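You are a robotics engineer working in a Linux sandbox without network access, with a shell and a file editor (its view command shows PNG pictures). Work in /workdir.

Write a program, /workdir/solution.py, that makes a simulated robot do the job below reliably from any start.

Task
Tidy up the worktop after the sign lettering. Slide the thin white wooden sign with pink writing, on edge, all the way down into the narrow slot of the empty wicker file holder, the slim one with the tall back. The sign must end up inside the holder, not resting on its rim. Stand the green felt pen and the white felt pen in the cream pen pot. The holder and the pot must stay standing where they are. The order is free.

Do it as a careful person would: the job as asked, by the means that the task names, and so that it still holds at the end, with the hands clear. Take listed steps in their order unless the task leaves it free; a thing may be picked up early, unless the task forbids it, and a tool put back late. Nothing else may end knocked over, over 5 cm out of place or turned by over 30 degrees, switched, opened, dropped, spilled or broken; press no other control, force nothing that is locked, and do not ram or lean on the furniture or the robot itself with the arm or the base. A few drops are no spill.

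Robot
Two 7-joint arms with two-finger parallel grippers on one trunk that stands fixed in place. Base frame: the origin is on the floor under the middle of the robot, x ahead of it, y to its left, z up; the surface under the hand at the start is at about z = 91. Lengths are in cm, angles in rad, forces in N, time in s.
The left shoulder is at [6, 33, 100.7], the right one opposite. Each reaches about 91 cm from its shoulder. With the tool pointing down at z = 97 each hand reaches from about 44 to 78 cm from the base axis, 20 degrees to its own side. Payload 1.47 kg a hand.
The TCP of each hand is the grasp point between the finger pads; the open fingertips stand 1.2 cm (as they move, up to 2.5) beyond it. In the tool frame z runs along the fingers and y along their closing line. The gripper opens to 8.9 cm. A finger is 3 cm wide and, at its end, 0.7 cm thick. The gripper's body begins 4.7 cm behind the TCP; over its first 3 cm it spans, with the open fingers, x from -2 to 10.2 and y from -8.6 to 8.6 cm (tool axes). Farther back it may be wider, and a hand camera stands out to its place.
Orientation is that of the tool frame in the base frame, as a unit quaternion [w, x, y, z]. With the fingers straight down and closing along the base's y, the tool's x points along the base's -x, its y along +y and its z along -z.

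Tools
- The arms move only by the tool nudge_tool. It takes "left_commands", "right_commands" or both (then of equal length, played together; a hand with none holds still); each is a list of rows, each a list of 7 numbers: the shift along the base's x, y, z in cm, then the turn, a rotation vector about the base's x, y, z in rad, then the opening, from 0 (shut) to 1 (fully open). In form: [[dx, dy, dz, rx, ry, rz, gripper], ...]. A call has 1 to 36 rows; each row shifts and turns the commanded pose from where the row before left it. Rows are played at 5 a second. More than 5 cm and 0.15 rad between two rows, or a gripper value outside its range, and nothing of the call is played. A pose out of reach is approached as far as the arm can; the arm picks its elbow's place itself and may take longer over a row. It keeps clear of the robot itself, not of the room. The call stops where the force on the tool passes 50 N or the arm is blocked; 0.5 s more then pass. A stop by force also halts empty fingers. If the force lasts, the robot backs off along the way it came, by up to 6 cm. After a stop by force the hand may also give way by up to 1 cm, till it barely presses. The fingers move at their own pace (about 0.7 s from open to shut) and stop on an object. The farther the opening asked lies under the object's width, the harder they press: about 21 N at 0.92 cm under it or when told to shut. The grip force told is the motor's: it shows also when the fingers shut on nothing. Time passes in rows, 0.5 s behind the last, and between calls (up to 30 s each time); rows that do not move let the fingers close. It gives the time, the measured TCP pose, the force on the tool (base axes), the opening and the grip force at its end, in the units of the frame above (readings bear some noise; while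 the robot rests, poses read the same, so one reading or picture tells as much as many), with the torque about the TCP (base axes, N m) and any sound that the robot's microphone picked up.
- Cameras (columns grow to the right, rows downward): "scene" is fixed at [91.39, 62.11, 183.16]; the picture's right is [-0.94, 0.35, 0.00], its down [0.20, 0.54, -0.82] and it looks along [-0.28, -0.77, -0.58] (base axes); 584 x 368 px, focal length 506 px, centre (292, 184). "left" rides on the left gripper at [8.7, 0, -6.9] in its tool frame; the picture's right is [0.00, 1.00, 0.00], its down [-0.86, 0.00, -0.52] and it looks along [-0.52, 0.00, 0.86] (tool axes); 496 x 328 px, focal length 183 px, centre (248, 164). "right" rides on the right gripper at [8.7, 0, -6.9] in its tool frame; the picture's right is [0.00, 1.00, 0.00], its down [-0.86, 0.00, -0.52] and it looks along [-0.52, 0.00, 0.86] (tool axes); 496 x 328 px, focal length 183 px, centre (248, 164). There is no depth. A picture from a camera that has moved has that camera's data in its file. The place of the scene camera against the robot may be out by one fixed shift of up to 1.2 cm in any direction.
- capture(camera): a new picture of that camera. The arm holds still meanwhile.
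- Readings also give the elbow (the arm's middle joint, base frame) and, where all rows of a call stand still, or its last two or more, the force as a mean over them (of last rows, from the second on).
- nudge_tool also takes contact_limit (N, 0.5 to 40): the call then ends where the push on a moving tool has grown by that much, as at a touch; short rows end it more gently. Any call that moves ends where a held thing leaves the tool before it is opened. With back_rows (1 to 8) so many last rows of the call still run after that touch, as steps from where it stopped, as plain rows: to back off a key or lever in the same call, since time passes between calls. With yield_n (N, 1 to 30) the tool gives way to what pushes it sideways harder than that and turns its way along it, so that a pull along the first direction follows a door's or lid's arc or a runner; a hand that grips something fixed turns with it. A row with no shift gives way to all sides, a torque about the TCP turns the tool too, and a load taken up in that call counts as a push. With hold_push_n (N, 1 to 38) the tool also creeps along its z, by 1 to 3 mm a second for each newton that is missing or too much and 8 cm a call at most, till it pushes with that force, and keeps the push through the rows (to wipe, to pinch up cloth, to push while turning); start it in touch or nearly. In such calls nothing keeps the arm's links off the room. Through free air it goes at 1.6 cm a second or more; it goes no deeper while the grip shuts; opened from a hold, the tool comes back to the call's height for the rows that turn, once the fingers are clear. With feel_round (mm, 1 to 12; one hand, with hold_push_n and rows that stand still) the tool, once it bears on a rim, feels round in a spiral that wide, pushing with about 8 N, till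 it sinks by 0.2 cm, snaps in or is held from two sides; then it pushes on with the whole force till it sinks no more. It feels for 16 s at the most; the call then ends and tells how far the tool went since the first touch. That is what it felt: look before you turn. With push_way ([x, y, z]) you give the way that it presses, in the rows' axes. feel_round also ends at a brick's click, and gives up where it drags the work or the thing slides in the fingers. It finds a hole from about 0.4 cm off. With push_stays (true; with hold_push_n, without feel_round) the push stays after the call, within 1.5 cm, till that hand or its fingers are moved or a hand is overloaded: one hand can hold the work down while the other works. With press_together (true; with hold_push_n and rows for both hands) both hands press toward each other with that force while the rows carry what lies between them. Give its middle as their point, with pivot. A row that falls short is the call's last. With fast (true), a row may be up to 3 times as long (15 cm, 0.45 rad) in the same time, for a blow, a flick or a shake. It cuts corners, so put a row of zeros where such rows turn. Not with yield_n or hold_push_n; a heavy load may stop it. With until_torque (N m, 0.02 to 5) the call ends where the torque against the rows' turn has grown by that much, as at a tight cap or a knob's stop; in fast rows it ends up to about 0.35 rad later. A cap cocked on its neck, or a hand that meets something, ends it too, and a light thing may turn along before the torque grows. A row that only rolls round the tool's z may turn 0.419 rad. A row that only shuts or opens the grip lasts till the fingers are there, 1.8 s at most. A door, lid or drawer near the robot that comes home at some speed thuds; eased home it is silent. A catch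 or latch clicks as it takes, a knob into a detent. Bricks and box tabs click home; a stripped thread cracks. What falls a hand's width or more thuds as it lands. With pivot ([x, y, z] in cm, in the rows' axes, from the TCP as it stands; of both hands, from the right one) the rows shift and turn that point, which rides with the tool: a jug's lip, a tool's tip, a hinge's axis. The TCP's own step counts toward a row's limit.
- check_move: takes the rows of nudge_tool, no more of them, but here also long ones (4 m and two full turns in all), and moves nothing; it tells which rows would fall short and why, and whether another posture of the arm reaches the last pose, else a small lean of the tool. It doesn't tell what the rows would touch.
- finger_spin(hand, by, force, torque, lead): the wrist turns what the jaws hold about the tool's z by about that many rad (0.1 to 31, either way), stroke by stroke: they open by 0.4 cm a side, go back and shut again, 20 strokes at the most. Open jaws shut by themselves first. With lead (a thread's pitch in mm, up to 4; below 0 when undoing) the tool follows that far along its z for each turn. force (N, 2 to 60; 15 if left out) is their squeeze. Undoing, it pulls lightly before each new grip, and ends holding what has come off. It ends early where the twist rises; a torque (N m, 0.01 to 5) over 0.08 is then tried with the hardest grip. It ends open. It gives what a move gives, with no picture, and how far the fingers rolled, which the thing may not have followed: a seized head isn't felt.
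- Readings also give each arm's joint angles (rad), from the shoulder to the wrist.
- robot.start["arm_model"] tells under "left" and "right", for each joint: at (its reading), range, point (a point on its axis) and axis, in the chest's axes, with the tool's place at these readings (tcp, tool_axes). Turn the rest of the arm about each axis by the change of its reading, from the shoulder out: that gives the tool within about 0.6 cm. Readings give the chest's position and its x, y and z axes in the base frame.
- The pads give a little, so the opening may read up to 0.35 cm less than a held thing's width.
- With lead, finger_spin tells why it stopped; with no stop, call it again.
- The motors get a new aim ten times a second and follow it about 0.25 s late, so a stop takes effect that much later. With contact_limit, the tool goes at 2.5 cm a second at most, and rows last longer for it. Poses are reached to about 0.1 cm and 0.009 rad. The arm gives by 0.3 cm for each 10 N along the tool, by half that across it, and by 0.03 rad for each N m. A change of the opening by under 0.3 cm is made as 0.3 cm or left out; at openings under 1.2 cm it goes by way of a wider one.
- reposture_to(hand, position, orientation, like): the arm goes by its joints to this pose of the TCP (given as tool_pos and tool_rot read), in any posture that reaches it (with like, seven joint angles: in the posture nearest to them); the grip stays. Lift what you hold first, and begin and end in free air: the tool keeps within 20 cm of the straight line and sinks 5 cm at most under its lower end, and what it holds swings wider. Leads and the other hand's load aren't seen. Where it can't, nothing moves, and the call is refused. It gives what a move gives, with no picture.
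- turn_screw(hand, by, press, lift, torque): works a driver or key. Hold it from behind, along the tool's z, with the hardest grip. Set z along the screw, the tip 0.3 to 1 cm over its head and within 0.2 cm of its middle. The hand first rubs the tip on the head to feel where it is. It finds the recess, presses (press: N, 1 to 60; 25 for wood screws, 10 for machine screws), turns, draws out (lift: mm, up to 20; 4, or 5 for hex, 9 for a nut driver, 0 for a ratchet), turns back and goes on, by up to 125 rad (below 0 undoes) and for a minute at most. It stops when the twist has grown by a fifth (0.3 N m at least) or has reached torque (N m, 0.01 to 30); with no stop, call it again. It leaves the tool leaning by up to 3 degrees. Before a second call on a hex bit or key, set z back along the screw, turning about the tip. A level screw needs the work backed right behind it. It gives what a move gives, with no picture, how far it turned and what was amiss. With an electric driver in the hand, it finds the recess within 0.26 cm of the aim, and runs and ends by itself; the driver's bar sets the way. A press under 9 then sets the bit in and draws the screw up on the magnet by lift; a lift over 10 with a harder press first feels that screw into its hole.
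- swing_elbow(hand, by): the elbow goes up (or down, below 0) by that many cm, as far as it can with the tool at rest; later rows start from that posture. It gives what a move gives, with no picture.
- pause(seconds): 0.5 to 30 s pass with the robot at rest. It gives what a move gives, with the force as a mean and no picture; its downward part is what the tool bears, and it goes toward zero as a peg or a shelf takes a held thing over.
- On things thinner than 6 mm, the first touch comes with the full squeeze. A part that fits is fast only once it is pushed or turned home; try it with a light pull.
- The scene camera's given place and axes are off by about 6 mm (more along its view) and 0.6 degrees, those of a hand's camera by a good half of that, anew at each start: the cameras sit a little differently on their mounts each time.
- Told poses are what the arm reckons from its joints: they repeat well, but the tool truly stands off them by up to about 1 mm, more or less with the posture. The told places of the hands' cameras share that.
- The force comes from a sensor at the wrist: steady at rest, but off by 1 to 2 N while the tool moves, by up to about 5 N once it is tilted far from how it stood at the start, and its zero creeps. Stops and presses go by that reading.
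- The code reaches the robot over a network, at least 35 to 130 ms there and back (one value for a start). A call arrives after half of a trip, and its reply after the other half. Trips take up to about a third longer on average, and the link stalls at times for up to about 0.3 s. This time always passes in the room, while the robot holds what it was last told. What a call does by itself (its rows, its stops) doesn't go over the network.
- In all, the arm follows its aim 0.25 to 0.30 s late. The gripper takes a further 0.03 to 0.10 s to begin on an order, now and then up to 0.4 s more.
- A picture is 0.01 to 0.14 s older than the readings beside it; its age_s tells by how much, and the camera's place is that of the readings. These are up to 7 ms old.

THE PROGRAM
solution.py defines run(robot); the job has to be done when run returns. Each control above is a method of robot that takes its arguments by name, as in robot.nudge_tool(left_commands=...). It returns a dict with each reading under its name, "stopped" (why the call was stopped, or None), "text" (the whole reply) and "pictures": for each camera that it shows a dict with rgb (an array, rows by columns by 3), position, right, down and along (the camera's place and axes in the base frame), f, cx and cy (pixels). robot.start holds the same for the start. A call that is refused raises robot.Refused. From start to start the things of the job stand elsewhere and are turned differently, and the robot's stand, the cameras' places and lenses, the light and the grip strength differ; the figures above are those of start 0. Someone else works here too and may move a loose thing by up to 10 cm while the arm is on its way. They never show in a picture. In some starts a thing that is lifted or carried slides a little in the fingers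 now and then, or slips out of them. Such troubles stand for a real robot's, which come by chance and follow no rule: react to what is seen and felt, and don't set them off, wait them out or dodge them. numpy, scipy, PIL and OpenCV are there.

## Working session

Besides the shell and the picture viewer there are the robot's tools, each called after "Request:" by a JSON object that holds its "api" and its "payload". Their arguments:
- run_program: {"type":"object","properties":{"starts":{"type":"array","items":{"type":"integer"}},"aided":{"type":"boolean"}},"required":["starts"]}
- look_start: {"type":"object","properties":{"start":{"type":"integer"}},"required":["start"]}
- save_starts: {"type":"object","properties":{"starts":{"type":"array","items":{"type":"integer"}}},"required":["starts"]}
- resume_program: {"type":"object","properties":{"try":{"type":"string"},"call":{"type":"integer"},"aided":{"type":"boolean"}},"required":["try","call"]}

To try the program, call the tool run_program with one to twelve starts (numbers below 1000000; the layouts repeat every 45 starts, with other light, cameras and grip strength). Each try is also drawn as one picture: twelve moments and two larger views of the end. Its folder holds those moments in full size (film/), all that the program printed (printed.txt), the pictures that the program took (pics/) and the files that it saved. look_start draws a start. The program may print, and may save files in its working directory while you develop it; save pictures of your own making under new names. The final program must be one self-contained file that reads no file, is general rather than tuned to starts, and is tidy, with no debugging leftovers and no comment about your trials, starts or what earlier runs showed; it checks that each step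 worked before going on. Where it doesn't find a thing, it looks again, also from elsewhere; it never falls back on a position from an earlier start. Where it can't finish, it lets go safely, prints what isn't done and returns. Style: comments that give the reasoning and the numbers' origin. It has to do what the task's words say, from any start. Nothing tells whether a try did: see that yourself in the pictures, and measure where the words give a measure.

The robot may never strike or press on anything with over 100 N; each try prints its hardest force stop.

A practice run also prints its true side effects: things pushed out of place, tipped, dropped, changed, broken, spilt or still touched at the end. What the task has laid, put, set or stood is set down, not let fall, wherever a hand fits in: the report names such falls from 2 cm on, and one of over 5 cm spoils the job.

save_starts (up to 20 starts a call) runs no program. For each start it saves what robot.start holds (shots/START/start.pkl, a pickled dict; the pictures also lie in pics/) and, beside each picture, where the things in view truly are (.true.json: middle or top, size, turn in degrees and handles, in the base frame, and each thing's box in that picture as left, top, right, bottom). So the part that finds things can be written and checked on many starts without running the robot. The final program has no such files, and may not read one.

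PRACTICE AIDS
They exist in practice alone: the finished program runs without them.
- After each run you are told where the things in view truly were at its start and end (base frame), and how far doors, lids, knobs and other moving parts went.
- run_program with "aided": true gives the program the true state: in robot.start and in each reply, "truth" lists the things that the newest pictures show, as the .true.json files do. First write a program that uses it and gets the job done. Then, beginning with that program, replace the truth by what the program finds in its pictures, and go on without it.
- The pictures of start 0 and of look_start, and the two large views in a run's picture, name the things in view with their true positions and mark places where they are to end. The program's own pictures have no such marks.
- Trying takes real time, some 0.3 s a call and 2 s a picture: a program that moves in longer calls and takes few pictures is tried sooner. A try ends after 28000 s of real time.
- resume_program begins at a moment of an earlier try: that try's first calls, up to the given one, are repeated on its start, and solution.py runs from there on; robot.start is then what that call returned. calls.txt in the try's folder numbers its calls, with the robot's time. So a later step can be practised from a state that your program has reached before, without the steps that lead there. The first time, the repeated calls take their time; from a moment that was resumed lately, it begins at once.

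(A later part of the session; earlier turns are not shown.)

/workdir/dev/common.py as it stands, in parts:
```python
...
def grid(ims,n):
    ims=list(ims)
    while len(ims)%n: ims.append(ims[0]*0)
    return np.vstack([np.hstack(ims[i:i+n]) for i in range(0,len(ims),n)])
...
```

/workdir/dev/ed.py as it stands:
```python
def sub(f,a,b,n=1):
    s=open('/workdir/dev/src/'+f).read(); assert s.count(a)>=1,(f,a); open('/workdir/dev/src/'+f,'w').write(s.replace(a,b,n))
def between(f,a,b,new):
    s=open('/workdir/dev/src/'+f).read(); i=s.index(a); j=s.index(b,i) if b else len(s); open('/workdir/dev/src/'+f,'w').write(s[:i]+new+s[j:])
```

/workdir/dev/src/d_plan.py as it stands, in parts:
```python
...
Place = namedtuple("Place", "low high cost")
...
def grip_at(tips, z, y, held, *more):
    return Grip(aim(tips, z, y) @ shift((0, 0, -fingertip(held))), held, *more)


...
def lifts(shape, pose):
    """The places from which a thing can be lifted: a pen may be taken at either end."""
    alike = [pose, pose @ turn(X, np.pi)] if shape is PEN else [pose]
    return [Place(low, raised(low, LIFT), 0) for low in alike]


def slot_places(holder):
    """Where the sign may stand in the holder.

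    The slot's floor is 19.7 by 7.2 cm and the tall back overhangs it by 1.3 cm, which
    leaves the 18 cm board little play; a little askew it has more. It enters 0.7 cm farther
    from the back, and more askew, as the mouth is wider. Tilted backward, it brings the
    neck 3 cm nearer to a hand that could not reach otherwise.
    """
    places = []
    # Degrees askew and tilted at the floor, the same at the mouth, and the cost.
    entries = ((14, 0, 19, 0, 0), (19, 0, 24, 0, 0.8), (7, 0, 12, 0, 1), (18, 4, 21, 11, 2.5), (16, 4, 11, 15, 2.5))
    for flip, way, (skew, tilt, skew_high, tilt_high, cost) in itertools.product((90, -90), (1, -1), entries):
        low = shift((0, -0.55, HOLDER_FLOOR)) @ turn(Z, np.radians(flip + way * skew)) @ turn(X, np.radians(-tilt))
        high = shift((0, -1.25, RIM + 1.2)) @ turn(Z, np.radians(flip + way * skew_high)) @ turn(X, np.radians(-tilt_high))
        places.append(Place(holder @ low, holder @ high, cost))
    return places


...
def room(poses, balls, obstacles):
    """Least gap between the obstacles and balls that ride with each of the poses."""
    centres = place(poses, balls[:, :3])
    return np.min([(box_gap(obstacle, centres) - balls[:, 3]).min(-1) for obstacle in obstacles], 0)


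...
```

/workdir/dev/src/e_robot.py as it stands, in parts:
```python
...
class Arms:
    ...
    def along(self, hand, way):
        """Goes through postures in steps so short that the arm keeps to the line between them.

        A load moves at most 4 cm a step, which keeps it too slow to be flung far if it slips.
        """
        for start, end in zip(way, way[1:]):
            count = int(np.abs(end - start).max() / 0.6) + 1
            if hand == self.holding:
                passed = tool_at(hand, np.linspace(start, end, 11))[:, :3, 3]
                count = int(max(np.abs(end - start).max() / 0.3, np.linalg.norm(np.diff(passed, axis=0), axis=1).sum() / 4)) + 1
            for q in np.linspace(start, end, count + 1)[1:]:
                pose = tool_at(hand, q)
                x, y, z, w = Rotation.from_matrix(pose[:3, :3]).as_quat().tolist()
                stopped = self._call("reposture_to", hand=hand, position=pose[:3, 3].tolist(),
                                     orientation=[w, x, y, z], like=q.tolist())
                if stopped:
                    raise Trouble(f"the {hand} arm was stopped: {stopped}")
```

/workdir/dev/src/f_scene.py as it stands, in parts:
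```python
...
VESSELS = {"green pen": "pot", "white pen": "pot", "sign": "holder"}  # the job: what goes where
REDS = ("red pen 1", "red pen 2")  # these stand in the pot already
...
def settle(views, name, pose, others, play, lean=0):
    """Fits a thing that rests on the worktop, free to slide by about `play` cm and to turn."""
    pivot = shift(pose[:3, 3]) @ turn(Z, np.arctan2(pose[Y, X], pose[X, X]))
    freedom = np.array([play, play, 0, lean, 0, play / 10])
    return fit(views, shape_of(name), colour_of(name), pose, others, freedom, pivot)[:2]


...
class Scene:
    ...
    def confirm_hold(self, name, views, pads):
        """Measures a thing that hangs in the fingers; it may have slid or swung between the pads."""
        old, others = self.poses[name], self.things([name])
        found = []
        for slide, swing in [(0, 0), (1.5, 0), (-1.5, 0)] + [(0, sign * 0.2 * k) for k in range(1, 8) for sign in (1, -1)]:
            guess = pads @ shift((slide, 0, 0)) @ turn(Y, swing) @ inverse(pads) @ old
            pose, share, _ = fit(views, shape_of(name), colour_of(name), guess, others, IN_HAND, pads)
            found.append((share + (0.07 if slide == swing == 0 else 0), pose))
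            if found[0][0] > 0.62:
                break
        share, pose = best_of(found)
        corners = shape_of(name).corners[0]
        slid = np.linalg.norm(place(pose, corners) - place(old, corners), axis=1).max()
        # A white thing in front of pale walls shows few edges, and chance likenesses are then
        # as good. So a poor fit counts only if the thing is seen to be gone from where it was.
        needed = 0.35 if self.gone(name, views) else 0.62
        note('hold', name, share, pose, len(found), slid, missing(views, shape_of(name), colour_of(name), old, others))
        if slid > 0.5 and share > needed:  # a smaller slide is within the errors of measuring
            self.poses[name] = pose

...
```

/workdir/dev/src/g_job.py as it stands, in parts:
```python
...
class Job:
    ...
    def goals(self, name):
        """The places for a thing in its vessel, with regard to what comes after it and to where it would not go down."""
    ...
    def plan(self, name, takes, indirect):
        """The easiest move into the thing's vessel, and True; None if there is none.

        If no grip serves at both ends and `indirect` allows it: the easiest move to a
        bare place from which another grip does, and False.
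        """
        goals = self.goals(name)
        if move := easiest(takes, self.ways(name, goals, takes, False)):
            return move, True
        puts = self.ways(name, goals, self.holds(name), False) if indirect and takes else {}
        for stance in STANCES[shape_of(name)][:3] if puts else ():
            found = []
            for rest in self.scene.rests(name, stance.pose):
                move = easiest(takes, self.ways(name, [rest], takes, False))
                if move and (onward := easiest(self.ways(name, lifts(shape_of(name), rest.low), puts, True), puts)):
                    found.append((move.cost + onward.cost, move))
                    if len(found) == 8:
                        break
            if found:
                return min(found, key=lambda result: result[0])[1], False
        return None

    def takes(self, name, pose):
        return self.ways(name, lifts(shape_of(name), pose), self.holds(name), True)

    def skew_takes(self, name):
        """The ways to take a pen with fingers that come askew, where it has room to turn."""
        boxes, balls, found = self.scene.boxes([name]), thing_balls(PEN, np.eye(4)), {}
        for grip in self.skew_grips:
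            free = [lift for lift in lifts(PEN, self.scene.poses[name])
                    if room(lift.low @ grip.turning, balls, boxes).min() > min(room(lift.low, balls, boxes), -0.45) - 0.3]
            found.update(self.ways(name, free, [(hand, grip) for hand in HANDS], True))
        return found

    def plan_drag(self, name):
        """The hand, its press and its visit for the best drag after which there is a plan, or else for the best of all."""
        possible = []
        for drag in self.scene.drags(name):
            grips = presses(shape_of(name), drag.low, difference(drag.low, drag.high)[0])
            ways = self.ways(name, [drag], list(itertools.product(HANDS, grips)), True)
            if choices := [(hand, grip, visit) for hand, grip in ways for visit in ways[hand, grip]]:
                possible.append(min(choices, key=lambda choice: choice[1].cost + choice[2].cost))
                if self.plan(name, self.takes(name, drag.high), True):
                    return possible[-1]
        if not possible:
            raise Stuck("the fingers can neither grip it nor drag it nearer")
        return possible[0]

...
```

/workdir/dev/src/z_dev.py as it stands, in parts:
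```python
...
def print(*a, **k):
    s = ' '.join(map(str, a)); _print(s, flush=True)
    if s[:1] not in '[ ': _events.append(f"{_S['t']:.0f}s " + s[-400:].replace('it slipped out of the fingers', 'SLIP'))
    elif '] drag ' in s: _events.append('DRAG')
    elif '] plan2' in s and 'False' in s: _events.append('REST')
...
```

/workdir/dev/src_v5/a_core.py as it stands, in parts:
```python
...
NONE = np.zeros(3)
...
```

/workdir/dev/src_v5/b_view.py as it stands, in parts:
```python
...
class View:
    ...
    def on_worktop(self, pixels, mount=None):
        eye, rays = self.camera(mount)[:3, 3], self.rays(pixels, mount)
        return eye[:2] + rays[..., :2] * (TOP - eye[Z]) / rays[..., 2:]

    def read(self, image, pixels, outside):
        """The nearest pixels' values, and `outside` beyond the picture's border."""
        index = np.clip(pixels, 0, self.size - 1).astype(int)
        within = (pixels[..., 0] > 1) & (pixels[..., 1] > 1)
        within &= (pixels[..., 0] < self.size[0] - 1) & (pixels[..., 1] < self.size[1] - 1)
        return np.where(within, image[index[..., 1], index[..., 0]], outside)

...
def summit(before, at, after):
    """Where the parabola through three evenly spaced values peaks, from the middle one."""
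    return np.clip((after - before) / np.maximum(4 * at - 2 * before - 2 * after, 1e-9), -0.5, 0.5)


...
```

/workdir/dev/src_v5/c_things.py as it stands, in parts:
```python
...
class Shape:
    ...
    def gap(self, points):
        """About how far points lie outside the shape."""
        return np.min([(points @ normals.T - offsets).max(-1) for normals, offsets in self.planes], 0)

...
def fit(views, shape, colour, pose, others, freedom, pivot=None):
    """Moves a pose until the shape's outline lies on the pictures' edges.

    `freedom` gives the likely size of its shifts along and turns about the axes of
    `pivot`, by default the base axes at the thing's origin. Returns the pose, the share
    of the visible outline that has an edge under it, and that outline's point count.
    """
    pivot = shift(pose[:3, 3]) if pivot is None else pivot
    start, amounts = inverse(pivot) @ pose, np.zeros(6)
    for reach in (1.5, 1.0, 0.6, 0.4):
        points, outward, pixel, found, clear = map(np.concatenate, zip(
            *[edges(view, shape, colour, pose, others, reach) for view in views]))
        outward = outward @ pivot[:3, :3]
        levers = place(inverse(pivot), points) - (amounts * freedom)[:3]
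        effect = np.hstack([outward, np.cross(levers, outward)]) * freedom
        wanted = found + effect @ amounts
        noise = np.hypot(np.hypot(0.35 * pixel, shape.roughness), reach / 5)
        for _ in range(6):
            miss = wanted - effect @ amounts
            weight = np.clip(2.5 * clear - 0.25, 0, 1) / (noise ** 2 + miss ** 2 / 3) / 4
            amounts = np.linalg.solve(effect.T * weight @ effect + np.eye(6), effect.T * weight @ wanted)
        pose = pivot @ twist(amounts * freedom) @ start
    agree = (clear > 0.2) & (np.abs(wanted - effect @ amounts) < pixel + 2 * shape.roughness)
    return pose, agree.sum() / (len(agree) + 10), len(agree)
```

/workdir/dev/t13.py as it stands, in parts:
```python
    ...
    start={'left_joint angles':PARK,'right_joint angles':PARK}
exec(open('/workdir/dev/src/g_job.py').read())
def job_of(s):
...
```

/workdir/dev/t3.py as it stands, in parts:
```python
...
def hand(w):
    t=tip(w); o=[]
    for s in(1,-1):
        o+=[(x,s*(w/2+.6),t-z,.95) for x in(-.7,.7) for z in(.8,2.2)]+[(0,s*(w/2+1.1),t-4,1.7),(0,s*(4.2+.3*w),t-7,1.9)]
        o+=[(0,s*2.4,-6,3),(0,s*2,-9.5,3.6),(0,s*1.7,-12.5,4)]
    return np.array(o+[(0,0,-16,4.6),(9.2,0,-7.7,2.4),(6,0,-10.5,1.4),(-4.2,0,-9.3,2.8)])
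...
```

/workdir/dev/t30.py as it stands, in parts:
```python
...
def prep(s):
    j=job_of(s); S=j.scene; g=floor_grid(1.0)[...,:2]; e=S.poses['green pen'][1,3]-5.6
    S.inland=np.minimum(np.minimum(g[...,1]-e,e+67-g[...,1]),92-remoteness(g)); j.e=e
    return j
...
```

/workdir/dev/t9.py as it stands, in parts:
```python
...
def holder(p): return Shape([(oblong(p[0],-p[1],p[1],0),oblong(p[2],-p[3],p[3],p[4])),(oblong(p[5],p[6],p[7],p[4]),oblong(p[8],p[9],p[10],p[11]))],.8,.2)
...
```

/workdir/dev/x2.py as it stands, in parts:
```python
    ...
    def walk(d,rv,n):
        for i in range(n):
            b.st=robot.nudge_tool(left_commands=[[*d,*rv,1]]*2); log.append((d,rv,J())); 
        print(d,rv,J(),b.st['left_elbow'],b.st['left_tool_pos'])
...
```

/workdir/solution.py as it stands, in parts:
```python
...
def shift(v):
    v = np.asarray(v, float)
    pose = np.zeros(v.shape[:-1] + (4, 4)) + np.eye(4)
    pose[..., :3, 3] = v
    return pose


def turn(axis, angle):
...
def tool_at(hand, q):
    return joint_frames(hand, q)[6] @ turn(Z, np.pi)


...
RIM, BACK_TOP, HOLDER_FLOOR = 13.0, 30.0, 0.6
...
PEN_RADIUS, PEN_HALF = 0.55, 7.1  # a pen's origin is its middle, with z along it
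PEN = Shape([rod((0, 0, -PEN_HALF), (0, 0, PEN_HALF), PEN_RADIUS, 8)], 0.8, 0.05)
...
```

```bash
cd /workdir; cat > dev/t59.py <<'E'
exec(open('/workdir/dev/t30.py').read().split("\nif __name__")[0])
import multiprocessing as mp
def one(s):
    j=prep(s); S=j.scene
    for pen in ('green pen','white pen'):
        G=S.goals(pen); S.poses[pen]=min(G,key=lambda p:p.cost).low; S.stowed.add(pen)
    p=j.plan('sign',j.takes('sign',S.poses['sign']),True)
    return f"{s}:{p[0].cost:.0f}{'' if p[1] else 'R'}{'S' if p[0].grip.cost>=4 else ''}{'' if p[0].grip.held>2 else 'f'}" if p else f'{s}:NONE'
with mp.Pool(2) as p: print(*p.map(one,range(45)))
E
OMP_NUM_THREADS=1 timeout 560 python dev/t59.py
```

```text
0:4 1:3 2:3Rf 3:2 4:6 5:2 6:7f 7:5 8:2 9:1 10:1 11:1R 12:2 13:3 14:7 15:1 16:1 17:2 18:1 19:1 20:1 21:3 22:3 23:3 24:2 25:1 26:4 27:2 28:2 29:1 30:4f 31:4 32:1 33:1 34:2R 35:1 36:2 37:2 38:1 39:2 40:4Rf 41:3 42:2 43:1 44:2
```

Request:
{"api": "resume_program", "payload": {"try": "032_start61", "call": 191, "aided": true}}

```text
start 61: the program ran to its end; ended at 783 s after 383 calls; force stops 0; side effects: none; picture: runs/035_start61/film.png
truly, at the start (base frame, cm): felt pen middle [45.5, -21.0, 91.5], turned 0.0 degrees; band pot top [71.0, -11.7, 91.4], turned -150.0 degrees; felt pen middle [42.0, -17.1, 91.5], turned 0.0 degrees; wooden plaque middle [47.7, 21.5, 98.7], turned 16.0 degrees; leaflet basket top [47.7, 8.8, 91.6], turned 90.0 degrees; leaflet basket middle [47.7, 8.8, 105.8], turned 90.0 degrees; felt pen middle [69.6, -12.5, 98.5], turned -60.0 degrees; felt pen middle [70.2, -10.3, 98.5], turned -60.0 degrees; pen pot middle [71.0, -11.7, 96.0], turned -150.0 degrees
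truly, at the end (base frame, cm): felt pen middle [72.2, -13.9, 98.4], turned 135.0 degrees; band pot top [71.0, -11.7, 91.4], turned -150.0 degrees; felt pen middle [73.3, -10.4, 98.4], turned -62.0 degrees; wooden plaque middle [48.4, 10.2, 99.3], turned -13.0 degrees
truly, parts that move: peninsula cupboard door turns from 0 (shut) to 88 (open) degrees: 0 at the start, 0 to 0 on the way, 0 at the end
                                                                                                                                                                                                                                                                                                                                                                                                                                                                                                                                                                                                                                                                                                                                                                                                                                                                                                                                                                                                                                                                                                                                                                                                                                                                                                                                                                                                                                                                                                                                                                                                                                                                                                                                                                                                                                                                                                                                                                                                                                                                     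                                                                                                                                                                                                                                                                                                                                                                                               480s The white pen: SLIP.|548s The white pen: SLIP. 
END r2.5t11 r2.6t12 r1.6t0 r1.6t0 sign[ 1.5 -0.7  8.3] t0 cpu 102 pics 118
```

```bash
cd /workdir; cat > /tmp/e10.py <<'E'
exec(open('/workdir/dev/ed.py').read())
sub('c_things.py','''Returns the pose, the share
    of the visible outline that has an edge under it, and that outline's point count.''','''Returns the pose, and the share
    of the visible outline that has an edge under it.''')
sub('c_things.py','return pose, agree.sum() / (len(agree) + 10), len(agree)','return pose, agree.sum() / (len(agree) + 10)')
sub('f_scene.py','freedom, pivot)[:2]','freedom, pivot)')
sub('f_scene.py','pose, share, _ = fit','pose, share = fit')
E
python /tmp/e10.py; cat > dev/head.txt <<'E'
"""Stands the green and the white felt pen in the pen pot, and slides the sign into the file holder.

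1. Both hand cameras and the scene camera look over the worktop. Its speckles tell how the
   cameras really sit, and outline models fitted to all pictures tell where each thing is.
2. For each thing a hand, a grip and arm postures are chosen that serve both where it lies
   and in its vessel. The robot does not keep clear of the room, so the ways are planned here.
3. A pen is held by one end, and the sign by the neck of its stiff hanger, so the fingers stay
   above the rim while the thing is lowered until it touches the vessel's floor.
4. Each step is checked by finger width, touch depth or a new picture. After any trouble
   everything is found anew; a thing that has fallen is taken up again from where it lies.

Lengths are in cm, angles in rad unless degrees are named, and forces in N. Costs have no unit:
about 1 is a slight drawback, and 5 is a last resort.
"""
E
cat > dev/final.sh <<'E'
#!/bin/sh
cd /workdir; (cat dev/head.txt; cat dev/src/[a-w]_*.py | grep -v -E '^\s*note\(') > solution.py; python -m pyflakes solution.py; python -c "import solution"; rm -rf __pycache__; wc -l solution.py
E
sh dev/final.sh; grep -n "note" solution.py; awk 'length>120 {print FNR": "length": "$0}' solution.py
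```

```text
1681 solution.py
364: 121:                 moved = [m + summit(*likeness[m - 1:m + 2, n]) - reach, n + summit(*likeness[m, n - 1:n + 2]) - reach, 0]
693: 123:                 grips.append(grip_at(knee + above * up + offset, z, flip * across, 2.7, 4.2, 3.6, cost + 0.15 * lean ** 2))
726: 128: CARRY_SPOTS = [(at, lean, 1) for at in (0.5, 3.5, 5.5) for lean in (-1.0, -0.7, -0.35, 0, 0.35, 0.7, 1.0) if at < 5 or lean < 0]
727: 122: # From about 0.6 rad on, the sloping pads may ride up on the pen before it is in line. It has turned part of the way then.
734: 128:     A rake that overhangs by more than 0.7 rad would wedge the pen against the worktop. Off its middle, it mainly turns the pen.
743: 133:         spots = [(shift(1.35 * behind + (0, 0, 0.15 - PEN_RADIUS)) @ pose @ shift((0, 0, z)), abs(z)) for z in (-5, -2.5, 0, 2.5, 5)]
769: 123:         high = shift((0, -1.25, RIM + 1.2)) @ turn(Z, np.radians(flip + way * skew_high)) @ turn(X, np.radians(-tilt_high))
877: 125:     """Places in the pot, each with the cost of the best one that it leaves to a second pen and the hand that brings that."""
1031: 128:                 count = int(max(np.abs(end - start).max() / 0.3, np.linalg.norm(np.diff(passed, axis=0), axis=1).sum() / 4)) + 1
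1053: 122:     # Fallen, the sign lies flat on its writing, or on its back, propped up 12 degrees by the hanger, or leans on a thing.
1133: 124:         return [name for name in self.poses if VESSELS.get(name, "pot") == vessel and (name in self.stowed or name in REDS)]
1260: 123:         for slide, swing in [(0, 0), (1.5, 0), (-1.5, 0)] + [(0, sign * 0.2 * k) for k in range(1, 8) for sign in (1, -1)]:
1299: 122:         """Straight, free ways over the worktop for a lying thing; first those that end within easy reach, in the open."""
1423: 121:         """The places for a thing in its vessel, with regard to what comes after it and to where it would not go down."""
1462: 122:                     if room(lift.low @ grip.turning, balls, boxes).min() > min(room(lift.low, balls, boxes), -0.45) - 0.3]
1467: 123:         """The hand, its press and its visit for the best drag after which there is a plan, or else for the best of all."""
python3.13: No module named pyflakes
```

```bash
cd /workdir; cat > /tmp/e11.py <<'E'
exec(open('/workdir/dev/ed.py').read())
sub('b_view.py','''                moved = [m + summit(*likeness[m - 1:m + 2, n]) - reach, n + summit(*likeness[m, n - 1:n + 2]) - reach, 0]
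                pairs.append((grid[i, j], grid[i, j] + step * np.array(moved)))''','''                peak = np.array([m + summit(*likeness[m - 1:m + 2, n]), n + summit(*likeness[m, n - 1:n + 2])])
                pairs.append((grid[i, j], grid[i, j] + step * np.r_[peak - reach, 0]))''')
sub('d_plan.py','''                grips.append(grip_at(knee + above * up + offset, z, flip * across, 2.7, 4.2, 3.6, cost + 0.15 * lean ** 2))''','''                tips = knee + above * up + offset
                grips.append(grip_at(tips, z, flip * across, 2.7, 4.2, 3.6, cost + 0.15 * lean ** 2))''')
sub('d_plan.py','''for lean in (-1.0, -0.7, -0.35, 0, 0.35, 0.7, 1.0) if at < 5 or lean < 0]
# From about 0.6 rad on, the sloping pads may ride up on the pen before it is in line. It has turned part of the way then.''','''for lean in (-1.0, -0.7, -0.35, 0, 0.35, 0.7, 1.0)
               if at < 5 or lean < 0]
# From about 0.6 rad on, the sloping pads may ride up on the pen and turn it only part of the way.''')
sub('d_plan.py','''    A rake that overhangs by more than 0.7 rad would wedge the pen against the worktop. Off its middle, it mainly turns the pen.''','''    A rake that overhangs by more than 0.7 rad would wedge the pen against the worktop,
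    and one far off the pen's middle would mainly turn it.''')
sub('d_plan.py','''        spots = [(shift(1.35 * behind + (0, 0, 0.15 - PEN_RADIUS)) @ pose @ shift((0, 0, z)), abs(z)) for z in (-5, -2.5, 0, 2.5, 5)]''','''        beside = shift(1.35 * behind + (0, 0, 0.15 - PEN_RADIUS)) @ pose
        spots = [(beside @ shift((0, 0, z)), abs(z)) for z in (-5, -2.5, 0, 2.5, 5)]''')
between('d_plan.py','''    for flip, way, (skew, tilt, skew_high''','''    return places''','''    for flip, way, (*angles, cost) in itertools.product((np.pi / 2, -np.pi / 2), (1, -1), entries):
        skew, tilt, skew_high, tilt_high = np.radians(angles)
        low = shift((0, -0.55, HOLDER_FLOOR)) @ turn(Z, flip + way * skew) @ turn(X, -tilt)
        high = shift((0, -1.25, RIM + 1.2)) @ turn(Z, flip + way * skew_high) @ turn(X, -tilt_high)
        places.append(Place(holder @ low, holder @ high, cost))
''')
sub('d_plan.py','Places in the pot, each with the cost of the best one that it leaves to a second pen and the hand that brings that.','Places in the pot, each with the cost added of the best one that it leaves to a second pen and its hand.')
sub('e_robot.py','''                passed = tool_at(hand, np.linspace(start, end, 11))[:, :3, 3]
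                count = int(max(np.abs(end - start).max() / 0.3, np.linalg.norm(np.diff(passed, axis=0), axis=1).sum() / 4)) + 1''','''                passed = tool_at(hand, np.linspace(start, end, 11))[:, :3, 3]
                length = np.linalg.norm(np.diff(passed, axis=0), axis=1).sum()
                count = int(max(np.abs(end - start).max() / 0.3, length / 4)) + 1''')
sub('f_scene.py','# Fallen, the sign lies flat on its writing, or on its back, propped up 12 degrees by the hanger, or leans on a thing.','# Fallen, the sign lies on its writing, or on its back, propped up 12 degrees by the hanger, or leans on a thing.')
sub('f_scene.py','''        return [name for name in self.poses if VESSELS.get(name, "pot") == vessel and (name in self.stowed or name in REDS)]''','''        inside = self.stowed.union(REDS)
        return [name for name in self.poses if name in inside and VESSELS.get(name, "pot") == vessel]''')
sub('f_scene.py','''        found = []
        for slide, swing in [(0, 0), (1.5, 0), (-1.5, 0)] + [(0, sign * 0.2 * k) for k in range(1, 8) for sign in (1, -1)]:''','''        found, swings = [], [(0, way * 0.2 * k) for k in range(1, 8) for way in (1, -1)]
        for slide, swing in [(0, 0), (1.5, 0), (-1.5, 0)] + swings:''')
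sub('f_scene.py','Straight, free ways over the worktop for a lying thing; first those that end within easy reach, in the open.','Straight, free ways over the worktop for a lying thing; first those that end in easy reach, in the open.')
sub('g_job.py','The places for a thing in its vessel, with regard to what comes after it and to where it would not go down.','The places for a thing in its vessel, with regard to what comes after it and where it would not go down.')
between('g_job.py','''        for grip in self.skew_grips:''','''            found.update(''','''        places = lifts(PEN, self.scene.poses[name])
        # The balls are 0.45 cm thicker than the pen, and a graze of 0.3 cm only pushes it aside.
        needed = min(room(places[0].low, balls, boxes), -0.45) - 0.3
        for grip in self.skew_grips:
            free = [lift for lift in places if room(lift.low @ grip.turning, balls, boxes).min() > needed]
''')
sub('g_job.py','The hand, its press and its visit for the best drag after which there is a plan, or else for the best of all.','The hand, press and visit of the best drag after which there is a plan, or else of the best of all.')
E
python /tmp/e11.py; sed -i 's/python -m pyflakes solution.py; //' dev/final.sh; sh dev/final.sh; awk 'length>120 {print FNR": "length": "$0}' solution.py; python dev/t30.py pen - 57 39; python dev/t30.py sign 0 2; python - <<'E'
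import ast,re
s=open('/workdir/solution.py').read(); t=ast.parse(s)
names=[n.name for n in ast.walk(t) if isinstance(n,(ast.FunctionDef,ast.ClassDef))]+[x.id for n in t.body if isinstance(n,ast.Assign) for tg in n.targets for x in ast.walk(tg) if isinstance(x,ast.Name)]+[a.asname or a.name for n in t.body if isinstance(n,(ast.Import,ast.ImportFrom)) for a in n.names]
print([n for n in names if len(re.findall(r'\b'+n+r'\b',s))<2])
print([l for l in s.split('\n') if re.search(r'truth|trial|start \d|earlier|debug|open\(',l)])
E
```

```text
1690 solution.py
57 OK  k0 d79 gap0.7 skew rest17 put3 7s
39 OK  k0 d71 gap-0.1 skew drag12 put10 5s
0 OK  k2 d54 gap12.0 put5 0s
1 OK  k1 d59 gap2.9 put2 1s
['run']
['        trial = dict(zip(names, values.reshape(-1, 6) * spread))', '        apart = [a.on_worktop(in_a, trial[a.name]) - b.on_worktop(in_b, trial[b.name])']
```

```bash
cd /workdir; python - <<'E'
exec(open('/workdir/dev/ed.py').read())
between('b_view.py','        trial = dict(zip','    values = np.zeros(spread.size)','''        guess = dict(zip(names, values.reshape(-1, 6) * spread))
        gaps = [a.on_worktop(in_a, guess[a.name]) - b.on_worktop(in_b, guess[b.name]) for a, in_a, b, in_b in matches]
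        return np.concatenate([gap.ravel() / 0.15 for gap in gaps] + [values])  # a match is good to 0.15 cm

''')
E
sh dev/final.sh; cp -r dev/src dev/src_v6
```

```text
1689 solution.py
```

Request:
{"api": "run_program", "payload": {"starts": [1000,1004,1008,1012,1016,1020,1024,1028,1032,1036,1040,1044]}}

```text
start 1000: the program ran to its end; ended at 331 s after 281 calls; force stops 0; side effects: none; picture: runs/036_start1000/film.png
truly, at the start (base frame, cm): felt pen middle [55.5, -16.0, 91.5], turned 0.0 degrees; band pot top [84.5, -7.7, 91.4], turned 9.0 degrees; felt pen middle [52.0, -12.1, 91.5], turned 0.0 degrees; wooden plaque middle [67.1, 33.6, 98.7], turned 61.0 degrees; leaflet basket middle [59.9, 11.1, 105.8], turned 137.0 degrees
truly, at the end (base frame, cm): felt pen middle [82.0, -8.5, 98.5], turned 116.0 degrees; band pot top [84.5, -7.7, 91.4], turned 9.0 degrees; felt pen middle [83.1, -5.6, 98.4], turned 107.0 degrees; wooden plaque middle [58.4, 14.5, 99.0], turned 33.0 degrees
truly, parts that move: peninsula cupboard door turns from 0 (shut) to 88 (open) degrees: 0 at the start, 0 to 0 on the way, 0 at the end
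The green pen: it has slid in the fingers.

start 1004: the program ran to its end; ended at 310 s after 250 calls; force stops 0; side effects: none; picture: runs/036_start1004/film.png
truly, at the start (base frame, cm): felt pen middle [60.5, -26.0, 91.5], turned 0.0 degrees; band pot top [68.9, -10.0, 91.4], turned -69.0 degrees; felt pen middle [57.0, -22.1, 91.5], turned 0.0 degrees; wooden plaque middle [53.0, 23.7, 98.7], turned -61.0 degrees; leaflet basket top [87.6, 14.0, 91.6], turned 176.0 degrees; felt pen middle [67.4, -10.6, 98.5], turned 21.0 degrees; felt pen middle [69.5, -11.5, 98.5], turned 21.0 degrees; pen pot middle [68.9, -10.0, 96.0], turned -69.0 degrees
truly, at the end (base frame, cm): felt pen middle [71.3, -9.5, 98.4], turned 48.0 degrees; band pot top [69.0, -10.0, 91.4], turned -69.0 degrees; felt pen middle [68.4, -7.5, 98.5], turned 51.0 degrees; wooden plaque middle [89.4, 14.4, 99.3], turned -101.0 degrees; leaflet basket top [87.6, 14.0, 91.6], turned 175.0 degrees
truly, parts that move: peninsula cupboard door turns from 0 (shut) to 88 (open) degrees: 0 at the start, 0 to 0 on the way, 0 at the end

start 1008: the program ran to its end; ended at 318 s after 263 calls; force stops 0; side effects: none; picture: runs/036_start1008/film.png
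truly, at the start (base frame, cm): felt pen middle [55.5, -16.0, 91.5], turned 0.0 degrees; band pot top [61.8, -1.9, 91.4], turned -113.0 degrees; felt pen middle [52.0, -12.1, 91.5], turned 0.0 degrees; wooden plaque middle [47.3, 34.4, 98.7], turned 105.0 degrees; felt pen middle [60.3, -1.3, 98.5], turned -23.0 degrees; felt pen middle [61.2, -3.4, 98.5], turned -23.0 degrees; pen pot middle [61.8, -1.9, 96.0], turned -113.0 degrees; leaflet basket middle [59.2, 15.9, 105.8], turned -75.0 degrees
truly, at the end (base frame, cm): felt pen middle [64.1, -0.6, 98.5], turned -168.0 degrees; felt pen middle [64.1, -3.2, 98.5], turned -167.0 degrees; wooden plaque middle [58.8, 14.3, 99.3], turned -179.0 degrees
truly, parts that move: peninsula cupboard door turns from 0 (shut) to 88 (open) degrees: 0 at the start, 0 to 0 on the way, 0 at the end

start 1012: the program ran to its end; ended at 316 s after 249 calls; force stops 0; side effects: none; picture: runs/036_start1012/film.png
truly, at the start (base frame, cm): felt pen middle [65.5, -21.0, 91.5], turned 0.0 degrees; band pot top [84.5, -10.5, 91.4], turned 104.0 degrees; felt pen middle [62.0, -17.1, 91.5], turned 0.0 degrees; wooden plaque middle [49.5, 30.8, 98.7], turned 55.0 degrees; leaflet basket middle [65.4, 11.9, 105.8], turned 99.0 degrees
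truly, at the end (base frame, cm): felt pen middle [84.4, -13.0, 98.5], turned 108.0 degrees; band pot top [84.5, -10.5, 91.4], turned 104.0 degrees; felt pen middle [81.8, -10.5, 98.4], turned -78.0 degrees; wooden plaque middle [66.7, 10.3, 99.3], turned -158.0 degrees
truly, parts that move: peninsula cupboard door turns from 0 (shut) to 88 (open) degrees: 0 at the start, 0 to 0 on the way, 0 at the end

start 1016: the program ran to its end; ended at 523 s after 375 calls; force stops 0; side effects: pen was pushed out of place; picture: runs/036_start1016/film.png
truly, at the start (base frame, cm): felt pen middle [60.5, -16.0, 91.5], turned 0.0 degrees; band pot top [82.2, 2.2, 91.4], turned -169.0 degrees; felt pen middle [57.0, -12.1, 91.5], turned 0.0 degrees; wooden plaque middle [67.9, 23.8, 98.7], turned 100.0 degrees
truly, at the end (base frame, cm): felt pen middle [80.5, 0.2, 98.4], turned 95.0 degrees; band pot top [82.1, 2.2, 91.4], turned -169.0 degrees; felt pen middle [79.6, 3.1, 98.5], turned -57.0 degrees; wooden plaque middle [86.3, 18.0, 99.1], turned 27.0 degrees
truly, parts that move: peninsula cupboard door turns from 0 (shut) to 88 (open) degrees: 0 at the start, 0 to 0 on the way, 0 at the end
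The green pen: it has slid in the fingers.
The sign: it slipped out of the fingers.

start 1020: the program ran to its end; ended at 316 s after 251 calls; force stops 0; side effects: none; picture: runs/036_start1020/film.png
truly, at the start (base frame, cm): felt pen middle [45.5, -21.0, 91.5], turned 0.0 degrees; band pot top [61.6, -4.5, 91.4], turned -20.0 degrees; felt pen middle [42.0, -17.1, 91.5], turned 0.0 degrees; wooden plaque middle [38.2, 6.8, 98.7], turned -78.0 degrees; felt pen middle [61.0, -6.0, 98.5], turned 70.0 degrees; felt pen middle [63.1, -5.0, 98.5], turned 70.0 degrees; leaflet basket middle [72.0, 13.4, 105.8], turned 48.0 degrees; pen pot middle [61.6, -4.5, 96.0], turned -20.0 degrees
truly, at the end (base frame, cm): felt pen middle [59.1, -3.7, 98.4], turned 147.0 degrees; band pot top [61.6, -4.5, 91.4], turned -20.0 degrees; felt pen middle [62.5, -2.1, 98.4], turned -147.0 degrees; wooden plaque middle [71.7, 11.6, 99.3], turned 151.0 degrees
truly, parts that move: peninsula cupboard door turns from 0 (shut) to 88 (open) degrees: 0 at the start, 0 to 0 on the way, 0 at the end

start 1024: the program ran to its end; ended at 441 s after 337 calls; force stops 0; side effects: none; picture: runs/036_start1024/film.png
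truly, at the start (base frame, cm): felt pen middle [45.6, -11.7, 91.5], turned -45.0 degrees; band pot top [75.6, -33.6, 91.4], turned 79.0 degrees; felt pen middle [45.9, -6.4, 91.5], turned -45.0 degrees; wooden plaque middle [80.4, 28.6, 98.7], turned -93.0 degrees
truly, at the end (base frame, cm): felt pen middle [75.6, -36.1, 98.4], turned -96.0 degrees; band pot top [75.6, -33.6, 91.4], turned 79.0 degrees; felt pen middle [73.2, -34.1, 98.4], turned -159.0 degrees; wooden plaque middle [84.4, -6.7, 99.3], turned 58.0 degrees

start 1028: the program ran to its end; ended at 522 s after 420 calls; force stops 0; side effects: none; picture: runs/036_start1028/film.png
truly, at the start (base frame, cm): felt pen middle [60.5, -16.0, 91.5], turned 0.0 degrees; band pot top [85.8, -11.9, 91.4], turned -166.0 degrees; felt pen middle [57.0, -12.1, 91.5], turned 0.0 degrees; wooden plaque middle [50.6, 32.1, 98.7], turned -25.0 degrees; leaflet basket middle [51.6, 8.3, 105.8], turned 67.0 degrees
truly, at the end (base frame, cm): felt pen middle [88.0, -13.2, 98.5], turned -95.0 degrees; band pot top [85.8, -11.9, 91.4], turned -166.0 degrees; felt pen middle [85.6, -14.7, 98.4], turned -26.0 degrees; wooden plaque middle [53.5, 9.7, 99.3], turned -38.0 degrees
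truly, parts that move: peninsula cupboard door turns from 0 (shut) to 88 (open) degrees: 0 at the start, 0 to 0 on the way, 0 at the end
The green pen: the green pen has been moved by 8 cm.
The white pen: it slipped out of the fingers.
The white pen: the fingers shut to 0.0 cm, not to 1.0.

start 1032: the program ran to its end; ended at 310 s after 259 calls; force stops 0; side effects: none; picture: runs/036_start1032/film.png
truly, at the start (base frame, cm): felt pen middle [55.5, -16.0, 91.5], turned 0.0 degrees; band pot top [79.8, -2.6, 91.4], turned -118.0 degrees; felt pen middle [52.0, -12.1, 91.5], turned 0.0 degrees; wooden plaque middle [75.8, 17.6, 98.7], turned 28.0 degrees; leaflet basket middle [53.5, 3.3, 105.8], turned -88.0 degrees
truly, at the end (base frame, cm): felt pen middle [82.0, -4.0, 98.5], turned 157.0 degrees; band pot top [79.8, -2.6, 91.4], turned -117.0 degrees; felt pen middle [77.5, -4.0, 98.5], turned 120.0 degrees; wooden plaque middle [52.5, 5.2, 99.3], turned 16.0 degrees
truly, parts that move: peninsula cupboard door turns from 0 (shut) to 88 (open) degrees: 0 at the start, 0 to 0 on the way, 0 at the end

start 1036: the program ran to its end; ended at 372 s after 303 calls; force stops 0; side effects: none; picture: runs/036_start1036/film.png
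truly, at the start (base frame, cm): felt pen middle [60.5, -21.0, 91.5], turned 0.0 degrees; band pot top [76.7, -9.4, 91.4], turned -169.0 degrees; felt pen middle [57.0, -17.1, 91.5], turned 0.0 degrees; wooden plaque middle [51.7, 30.7, 98.7], turned 54.0 degrees; leaflet basket top [80.1, 8.6, 91.6], turned -5.0 degrees
truly, at the end (base frame, cm): felt pen middle [76.7, -11.9, 98.4], turned 173.0 degrees; band pot top [76.7, -9.4, 91.4], turned -169.0 degrees; felt pen middle [79.3, -9.2, 98.4], turned -17.0 degrees; wooden plaque middle [78.3, 7.9, 99.3], turned 100.0 degrees; leaflet basket top [80.1, 8.6, 91.6], turned -5.0 degrees
truly, parts that move: peninsula cupboard door turns from 0 (shut) to 88 (open) degrees: 0 at the start, 0 to 0 on the way, 0 at the end
The green pen: the green pen has been moved by 6 cm.

start 1040: the program ran to its end; ended at 316 s after 246 calls; force stops 0; side effects: none; picture: runs/036_start1040/film.png
truly, at the start (base frame, cm): felt pen middle [55.5, -16.0, 91.5], turned 0.0 degrees; band pot top [78.0, 0.1, 91.4], turned -31.0 degrees; felt pen middle [52.0, -12.1, 91.5], turned 0.0 degrees; wooden plaque middle [45.6, 23.4, 98.7], turned -123.0 degrees
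truly, at the end (base frame, cm): felt pen middle [78.5, 2.7, 98.4], turned -71.0 degrees; band pot top [78.0, 0.1, 91.4], turned -31.0 degrees; felt pen middle [75.4, 0.8, 98.5], turned -57.0 degrees; wooden plaque middle [76.8, 19.5, 99.3], turned -112.0 degrees
truly, parts that move: peninsula cupboard door turns from 0 (shut) to 88 (open) degrees: 0 at the start, 0 to 0 on the way, 0 at the end

start 1044: the program ran to its end; ended at 304 s after 253 calls; force stops 0; side effects: none; picture: runs/036_start1044/film.png
truly, at the start (base frame, cm): felt pen middle [50.5, -16.0, 91.5], turned 0.0 degrees; band pot top [87.1, -4.5, 91.4], turned 56.0 degrees; felt pen middle [47.0, -12.1, 91.5], turned 0.0 degrees; wooden plaque middle [66.1, 18.3, 98.7], turned 124.0 degrees; leaflet basket middle [46.9, 13.6, 105.8], turned 16.0 degrees
truly, at the end (base frame, cm): felt pen middle [84.7, -5.3, 98.4], turned 117.0 degrees; band pot top [87.1, -4.5, 91.4], turned 56.0 degrees; felt pen middle [85.9, -2.2, 98.5], turned 90.0 degrees; wooden plaque middle [45.6, 12.3, 99.3], turned 120.0 degrees
truly, parts that move: peninsula cupboard door turns from 0 (shut) to 88 (open) degrees: 0 at the start, 0 to 0 on the way, 0 at the end
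```

View /workdir/runs/036_start1016/film.png

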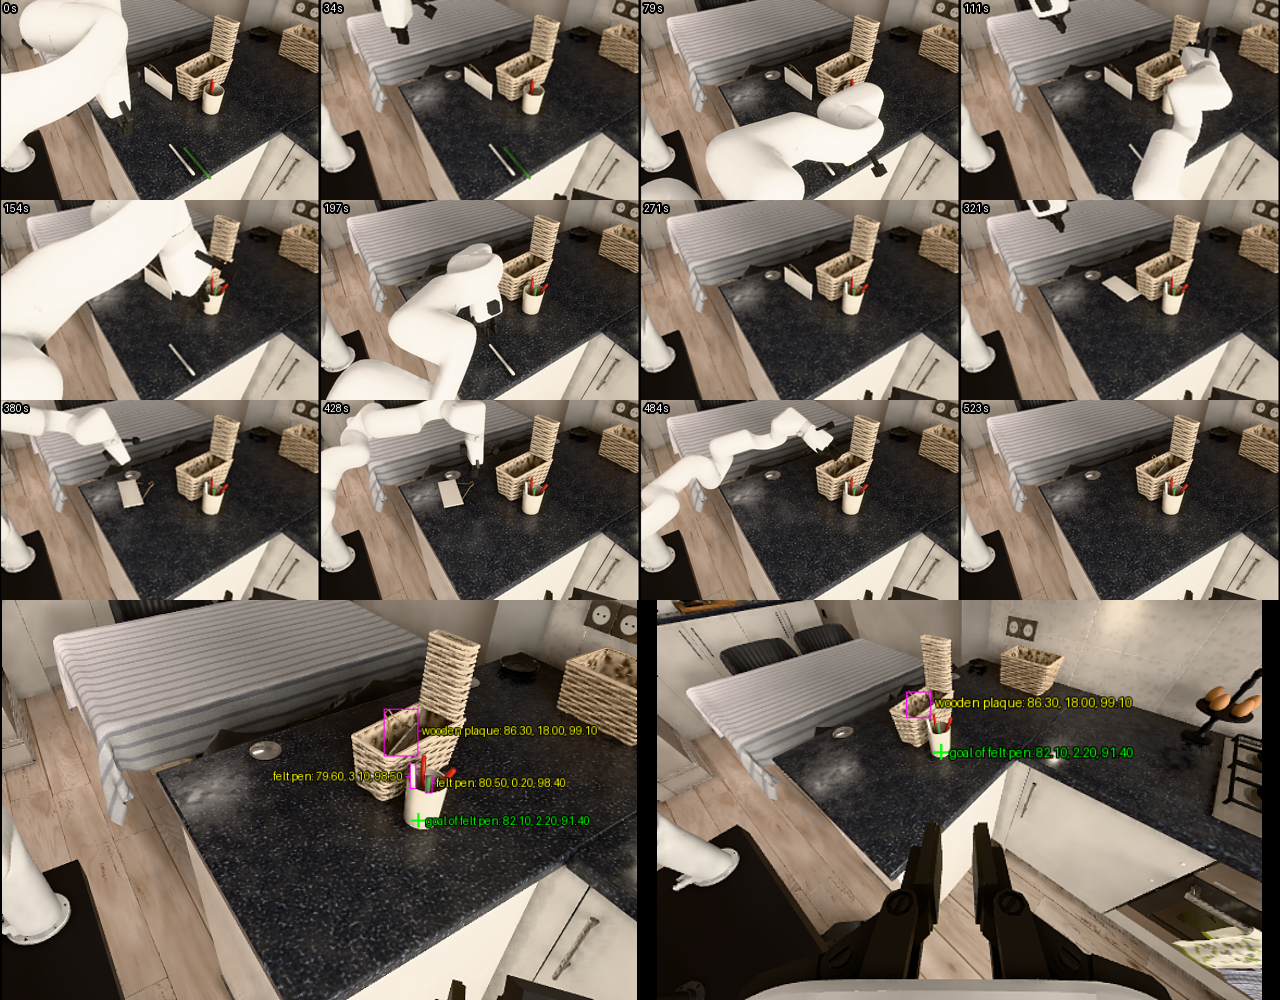

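```bash
cd /workdir; cat runs/036_start1016/printed.txt; awk '{printf "%s:%s:%s ", $1,$2,substr($4,1,3)}' runs/036_start1016/calls.txt | cut -c1-3600; ls runs/036_start1016/pics/*.png | wc -l
```

```text
The green pen: it has slid in the fingers.
The sign: it slipped out of the fingers.
1:0.9:nud 2:2.8:nud 3:3.8:nud 4:5.6:nud 5:6.9:rep 6:8.1:rep 7:9.5:rep 8:11.0:rep 9:12.4:rep 10:13.8:rep 11:15.2:rep 12:16.7:rep 13:18.1:rep 14:18.2:cap 15:19.6:rep 16:21.0:rep 17:22.4:rep 18:22.5:cap 19:23.9:rep 20:25.4:rep 21:26.8:rep 22:26.9:cap 23:28.3:rep 24:29.6:rep 25:31.0:rep 26:32.4:rep 27:33.8:rep 28:35.3:rep 29:36.7:rep 30:38.2:rep 31:39.8:rep 32:39.9:cap 33:41.3:rep 34:42.6:rep 35:44.0:rep 36:44.1:cap 37:45.5:rep 38:47.0:rep 39:48.4:rep 40:48.5:cap 41:48.7:cap 42:62.6:nud 43:64.1:rep 44:65.6:rep 45:67.1:rep 46:68.7:rep 47:70.2:rep 48:70.3:cap 49:70.5:cap 50:70.6:cap 51:72.2:nud 52:74.2:nud 53:74.3:cap 54:74.5:cap 55:74.6:cap 56:76.5:nud 57:78.6:nud 58:78.7:cap 59:78.8:cap 60:79.0:cap 61:81.7:rep 62:82.6:rep 63:83.5:rep 64:84.5:rep 65:85.4:rep 66:86.4:rep 67:87.5:rep 68:88.7:rep 69:89.8:rep 70:91.0:rep 71:92.3:rep 72:93.5:rep 73:94.5:rep 74:95.5:rep 75:96.6:rep 76:97.6:rep 77:98.8:rep 78:98.9:cap 79:99.1:cap 80:99.2:cap 81:101.7:pau 82:101.8:cap 83:103.4:rep 84:105.0:rep 85:106.5:rep 86:108.0:rep 87:109.5:rep 88:109.7:cap 89:111.1:rep 90:112.5:rep 91:113.8:rep 92:113.9:cap 93:115.4:rep 94:116.9:rep 95:118.3:rep 96:118.4:cap 97:118.5:cap 98:121.8:cap 99:122.0:cap 100:122.1:cap 101:127.9:rep 102:128.9:rep 103:130.0:rep 104:131.3:rep 105:132.4:rep 106:133.4:rep 107:134.6:rep 108:134.7:cap 109:134.9:cap 110:135.0:cap 111:136.2:nud 112:142.8:nud 113:145.7:nud 114:145.8:cap 115:146.0:cap 116:146.1:cap 117:147.7:nud 118:149.9:nud 119:151.3:rep 120:152.9:rep 121:154.2:rep 122:155.5:rep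 123:155.7:cap 124:157.0:rep 125:158.4:rep 126:159.8:rep 127:159.9:cap 128:161.4:rep 129:162.8:rep 130:164.2:rep 131:164.3:cap 132:165.9:rep 133:167.4:rep 134:168.9:rep 135:170.4:rep 136:171.9:rep 137:172.0:cap 138:173.6:rep 139:175.0:rep 140:176.3:rep 141:176.4:cap 142:177.9:rep 143:179.4:rep 144:180.9:rep 145:181.1:cap 146:181.2:cap 147:191.7:nud 148:193.8:rep 149:195.9:rep 150:197.2:rep 151:197.3:cap 152:197.5:cap 153:197.6:cap 154:199.2:nud 155:201.2:nud 156:201.3:cap 157:201.5:cap 158:201.6:cap 159:203.4:nud 160:205.4:nud 161:205.6:cap 162:205.7:cap 163:205.8:cap 164:207.7:rep 165:208.7:rep 166:209.6:rep 167:210.7:rep 168:211.8:rep 169:213.7:rep 170:214.7:rep 171:215.9:rep 172:217.0:rep 173:218.1:rep 174:219.2:rep 175:220.4:rep 176:220.5:cap 177:220.6:cap 178:220.7:cap 179:221.7:nud 180:228.4:nud 181:230.6:nud 182:230.8:cap 183:230.9:cap 184:231.0:cap 185:232.7:nud 186:234.7:nud 187:236.8:rep 188:238.3:rep 189:240.4:rep 190:241.9:rep 191:243.3:rep 192:245.0:rep 193:245.1:cap 194:246.5:rep 195:247.9:rep 196:250.0:rep 197:250.1:cap 198:251.6:rep 199:253.1:rep 200:254.5:rep 201:254.6:cap 202:256.2:rep 203:257.7:rep 204:259.2:rep 205:260.7:rep 206:262.2:rep 207:262.3:cap 208:263.7:rep 209:265.1:rep 210:266.5:rep 211:266.6:cap 212:268.1:rep 213:269.5:rep 214:270.9:rep 215:271.0:cap 216:271.2:cap 217:277.5:nud 218:279.9:rep 219:281.4:rep 220:282.9:rep 221:286.9:rep 222:289.9:rep 223:290.0:cap 224:290.2:cap 225:290.3:cap 226:292.4:nud 227:294.4:nud 228:294.5:cap 229:294.7:cap 230:294.8:cap 231:297.4:nud 232:298.7:nud 233:300.9:pau 234:304.2:nud 235:304.4:cap 236:304.5:cap 237:304.7:cap 238:312.0:rep 239:313.4:rep 240:314.8:rep 241:316.3:rep 242:317.7:rep 243:319.1:rep 244:319.2:cap 245:320.6:rep 246:322.0:rep 247:323.4:rep 248:323.5:cap 249:325.0:rep 250:326.4:rep 251:328.1:rep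 252:328.2:cap 253:329.7:rep 254:331.2:rep 255:332.7:rep 256:334.2:rep 257:335.9:rep 258:336.0:cap 259:337.5:rep 260:338.8:rep 261:340.2:rep 262:340.3:cap 263:341.8:rep 264:343.2:rep 265:344.7:rep 266:344.8:cap 267:344.9:cap 268:357.2:nud 269:358.9:rep 270:360.6:rep 271:360.7:cap 2
113
```

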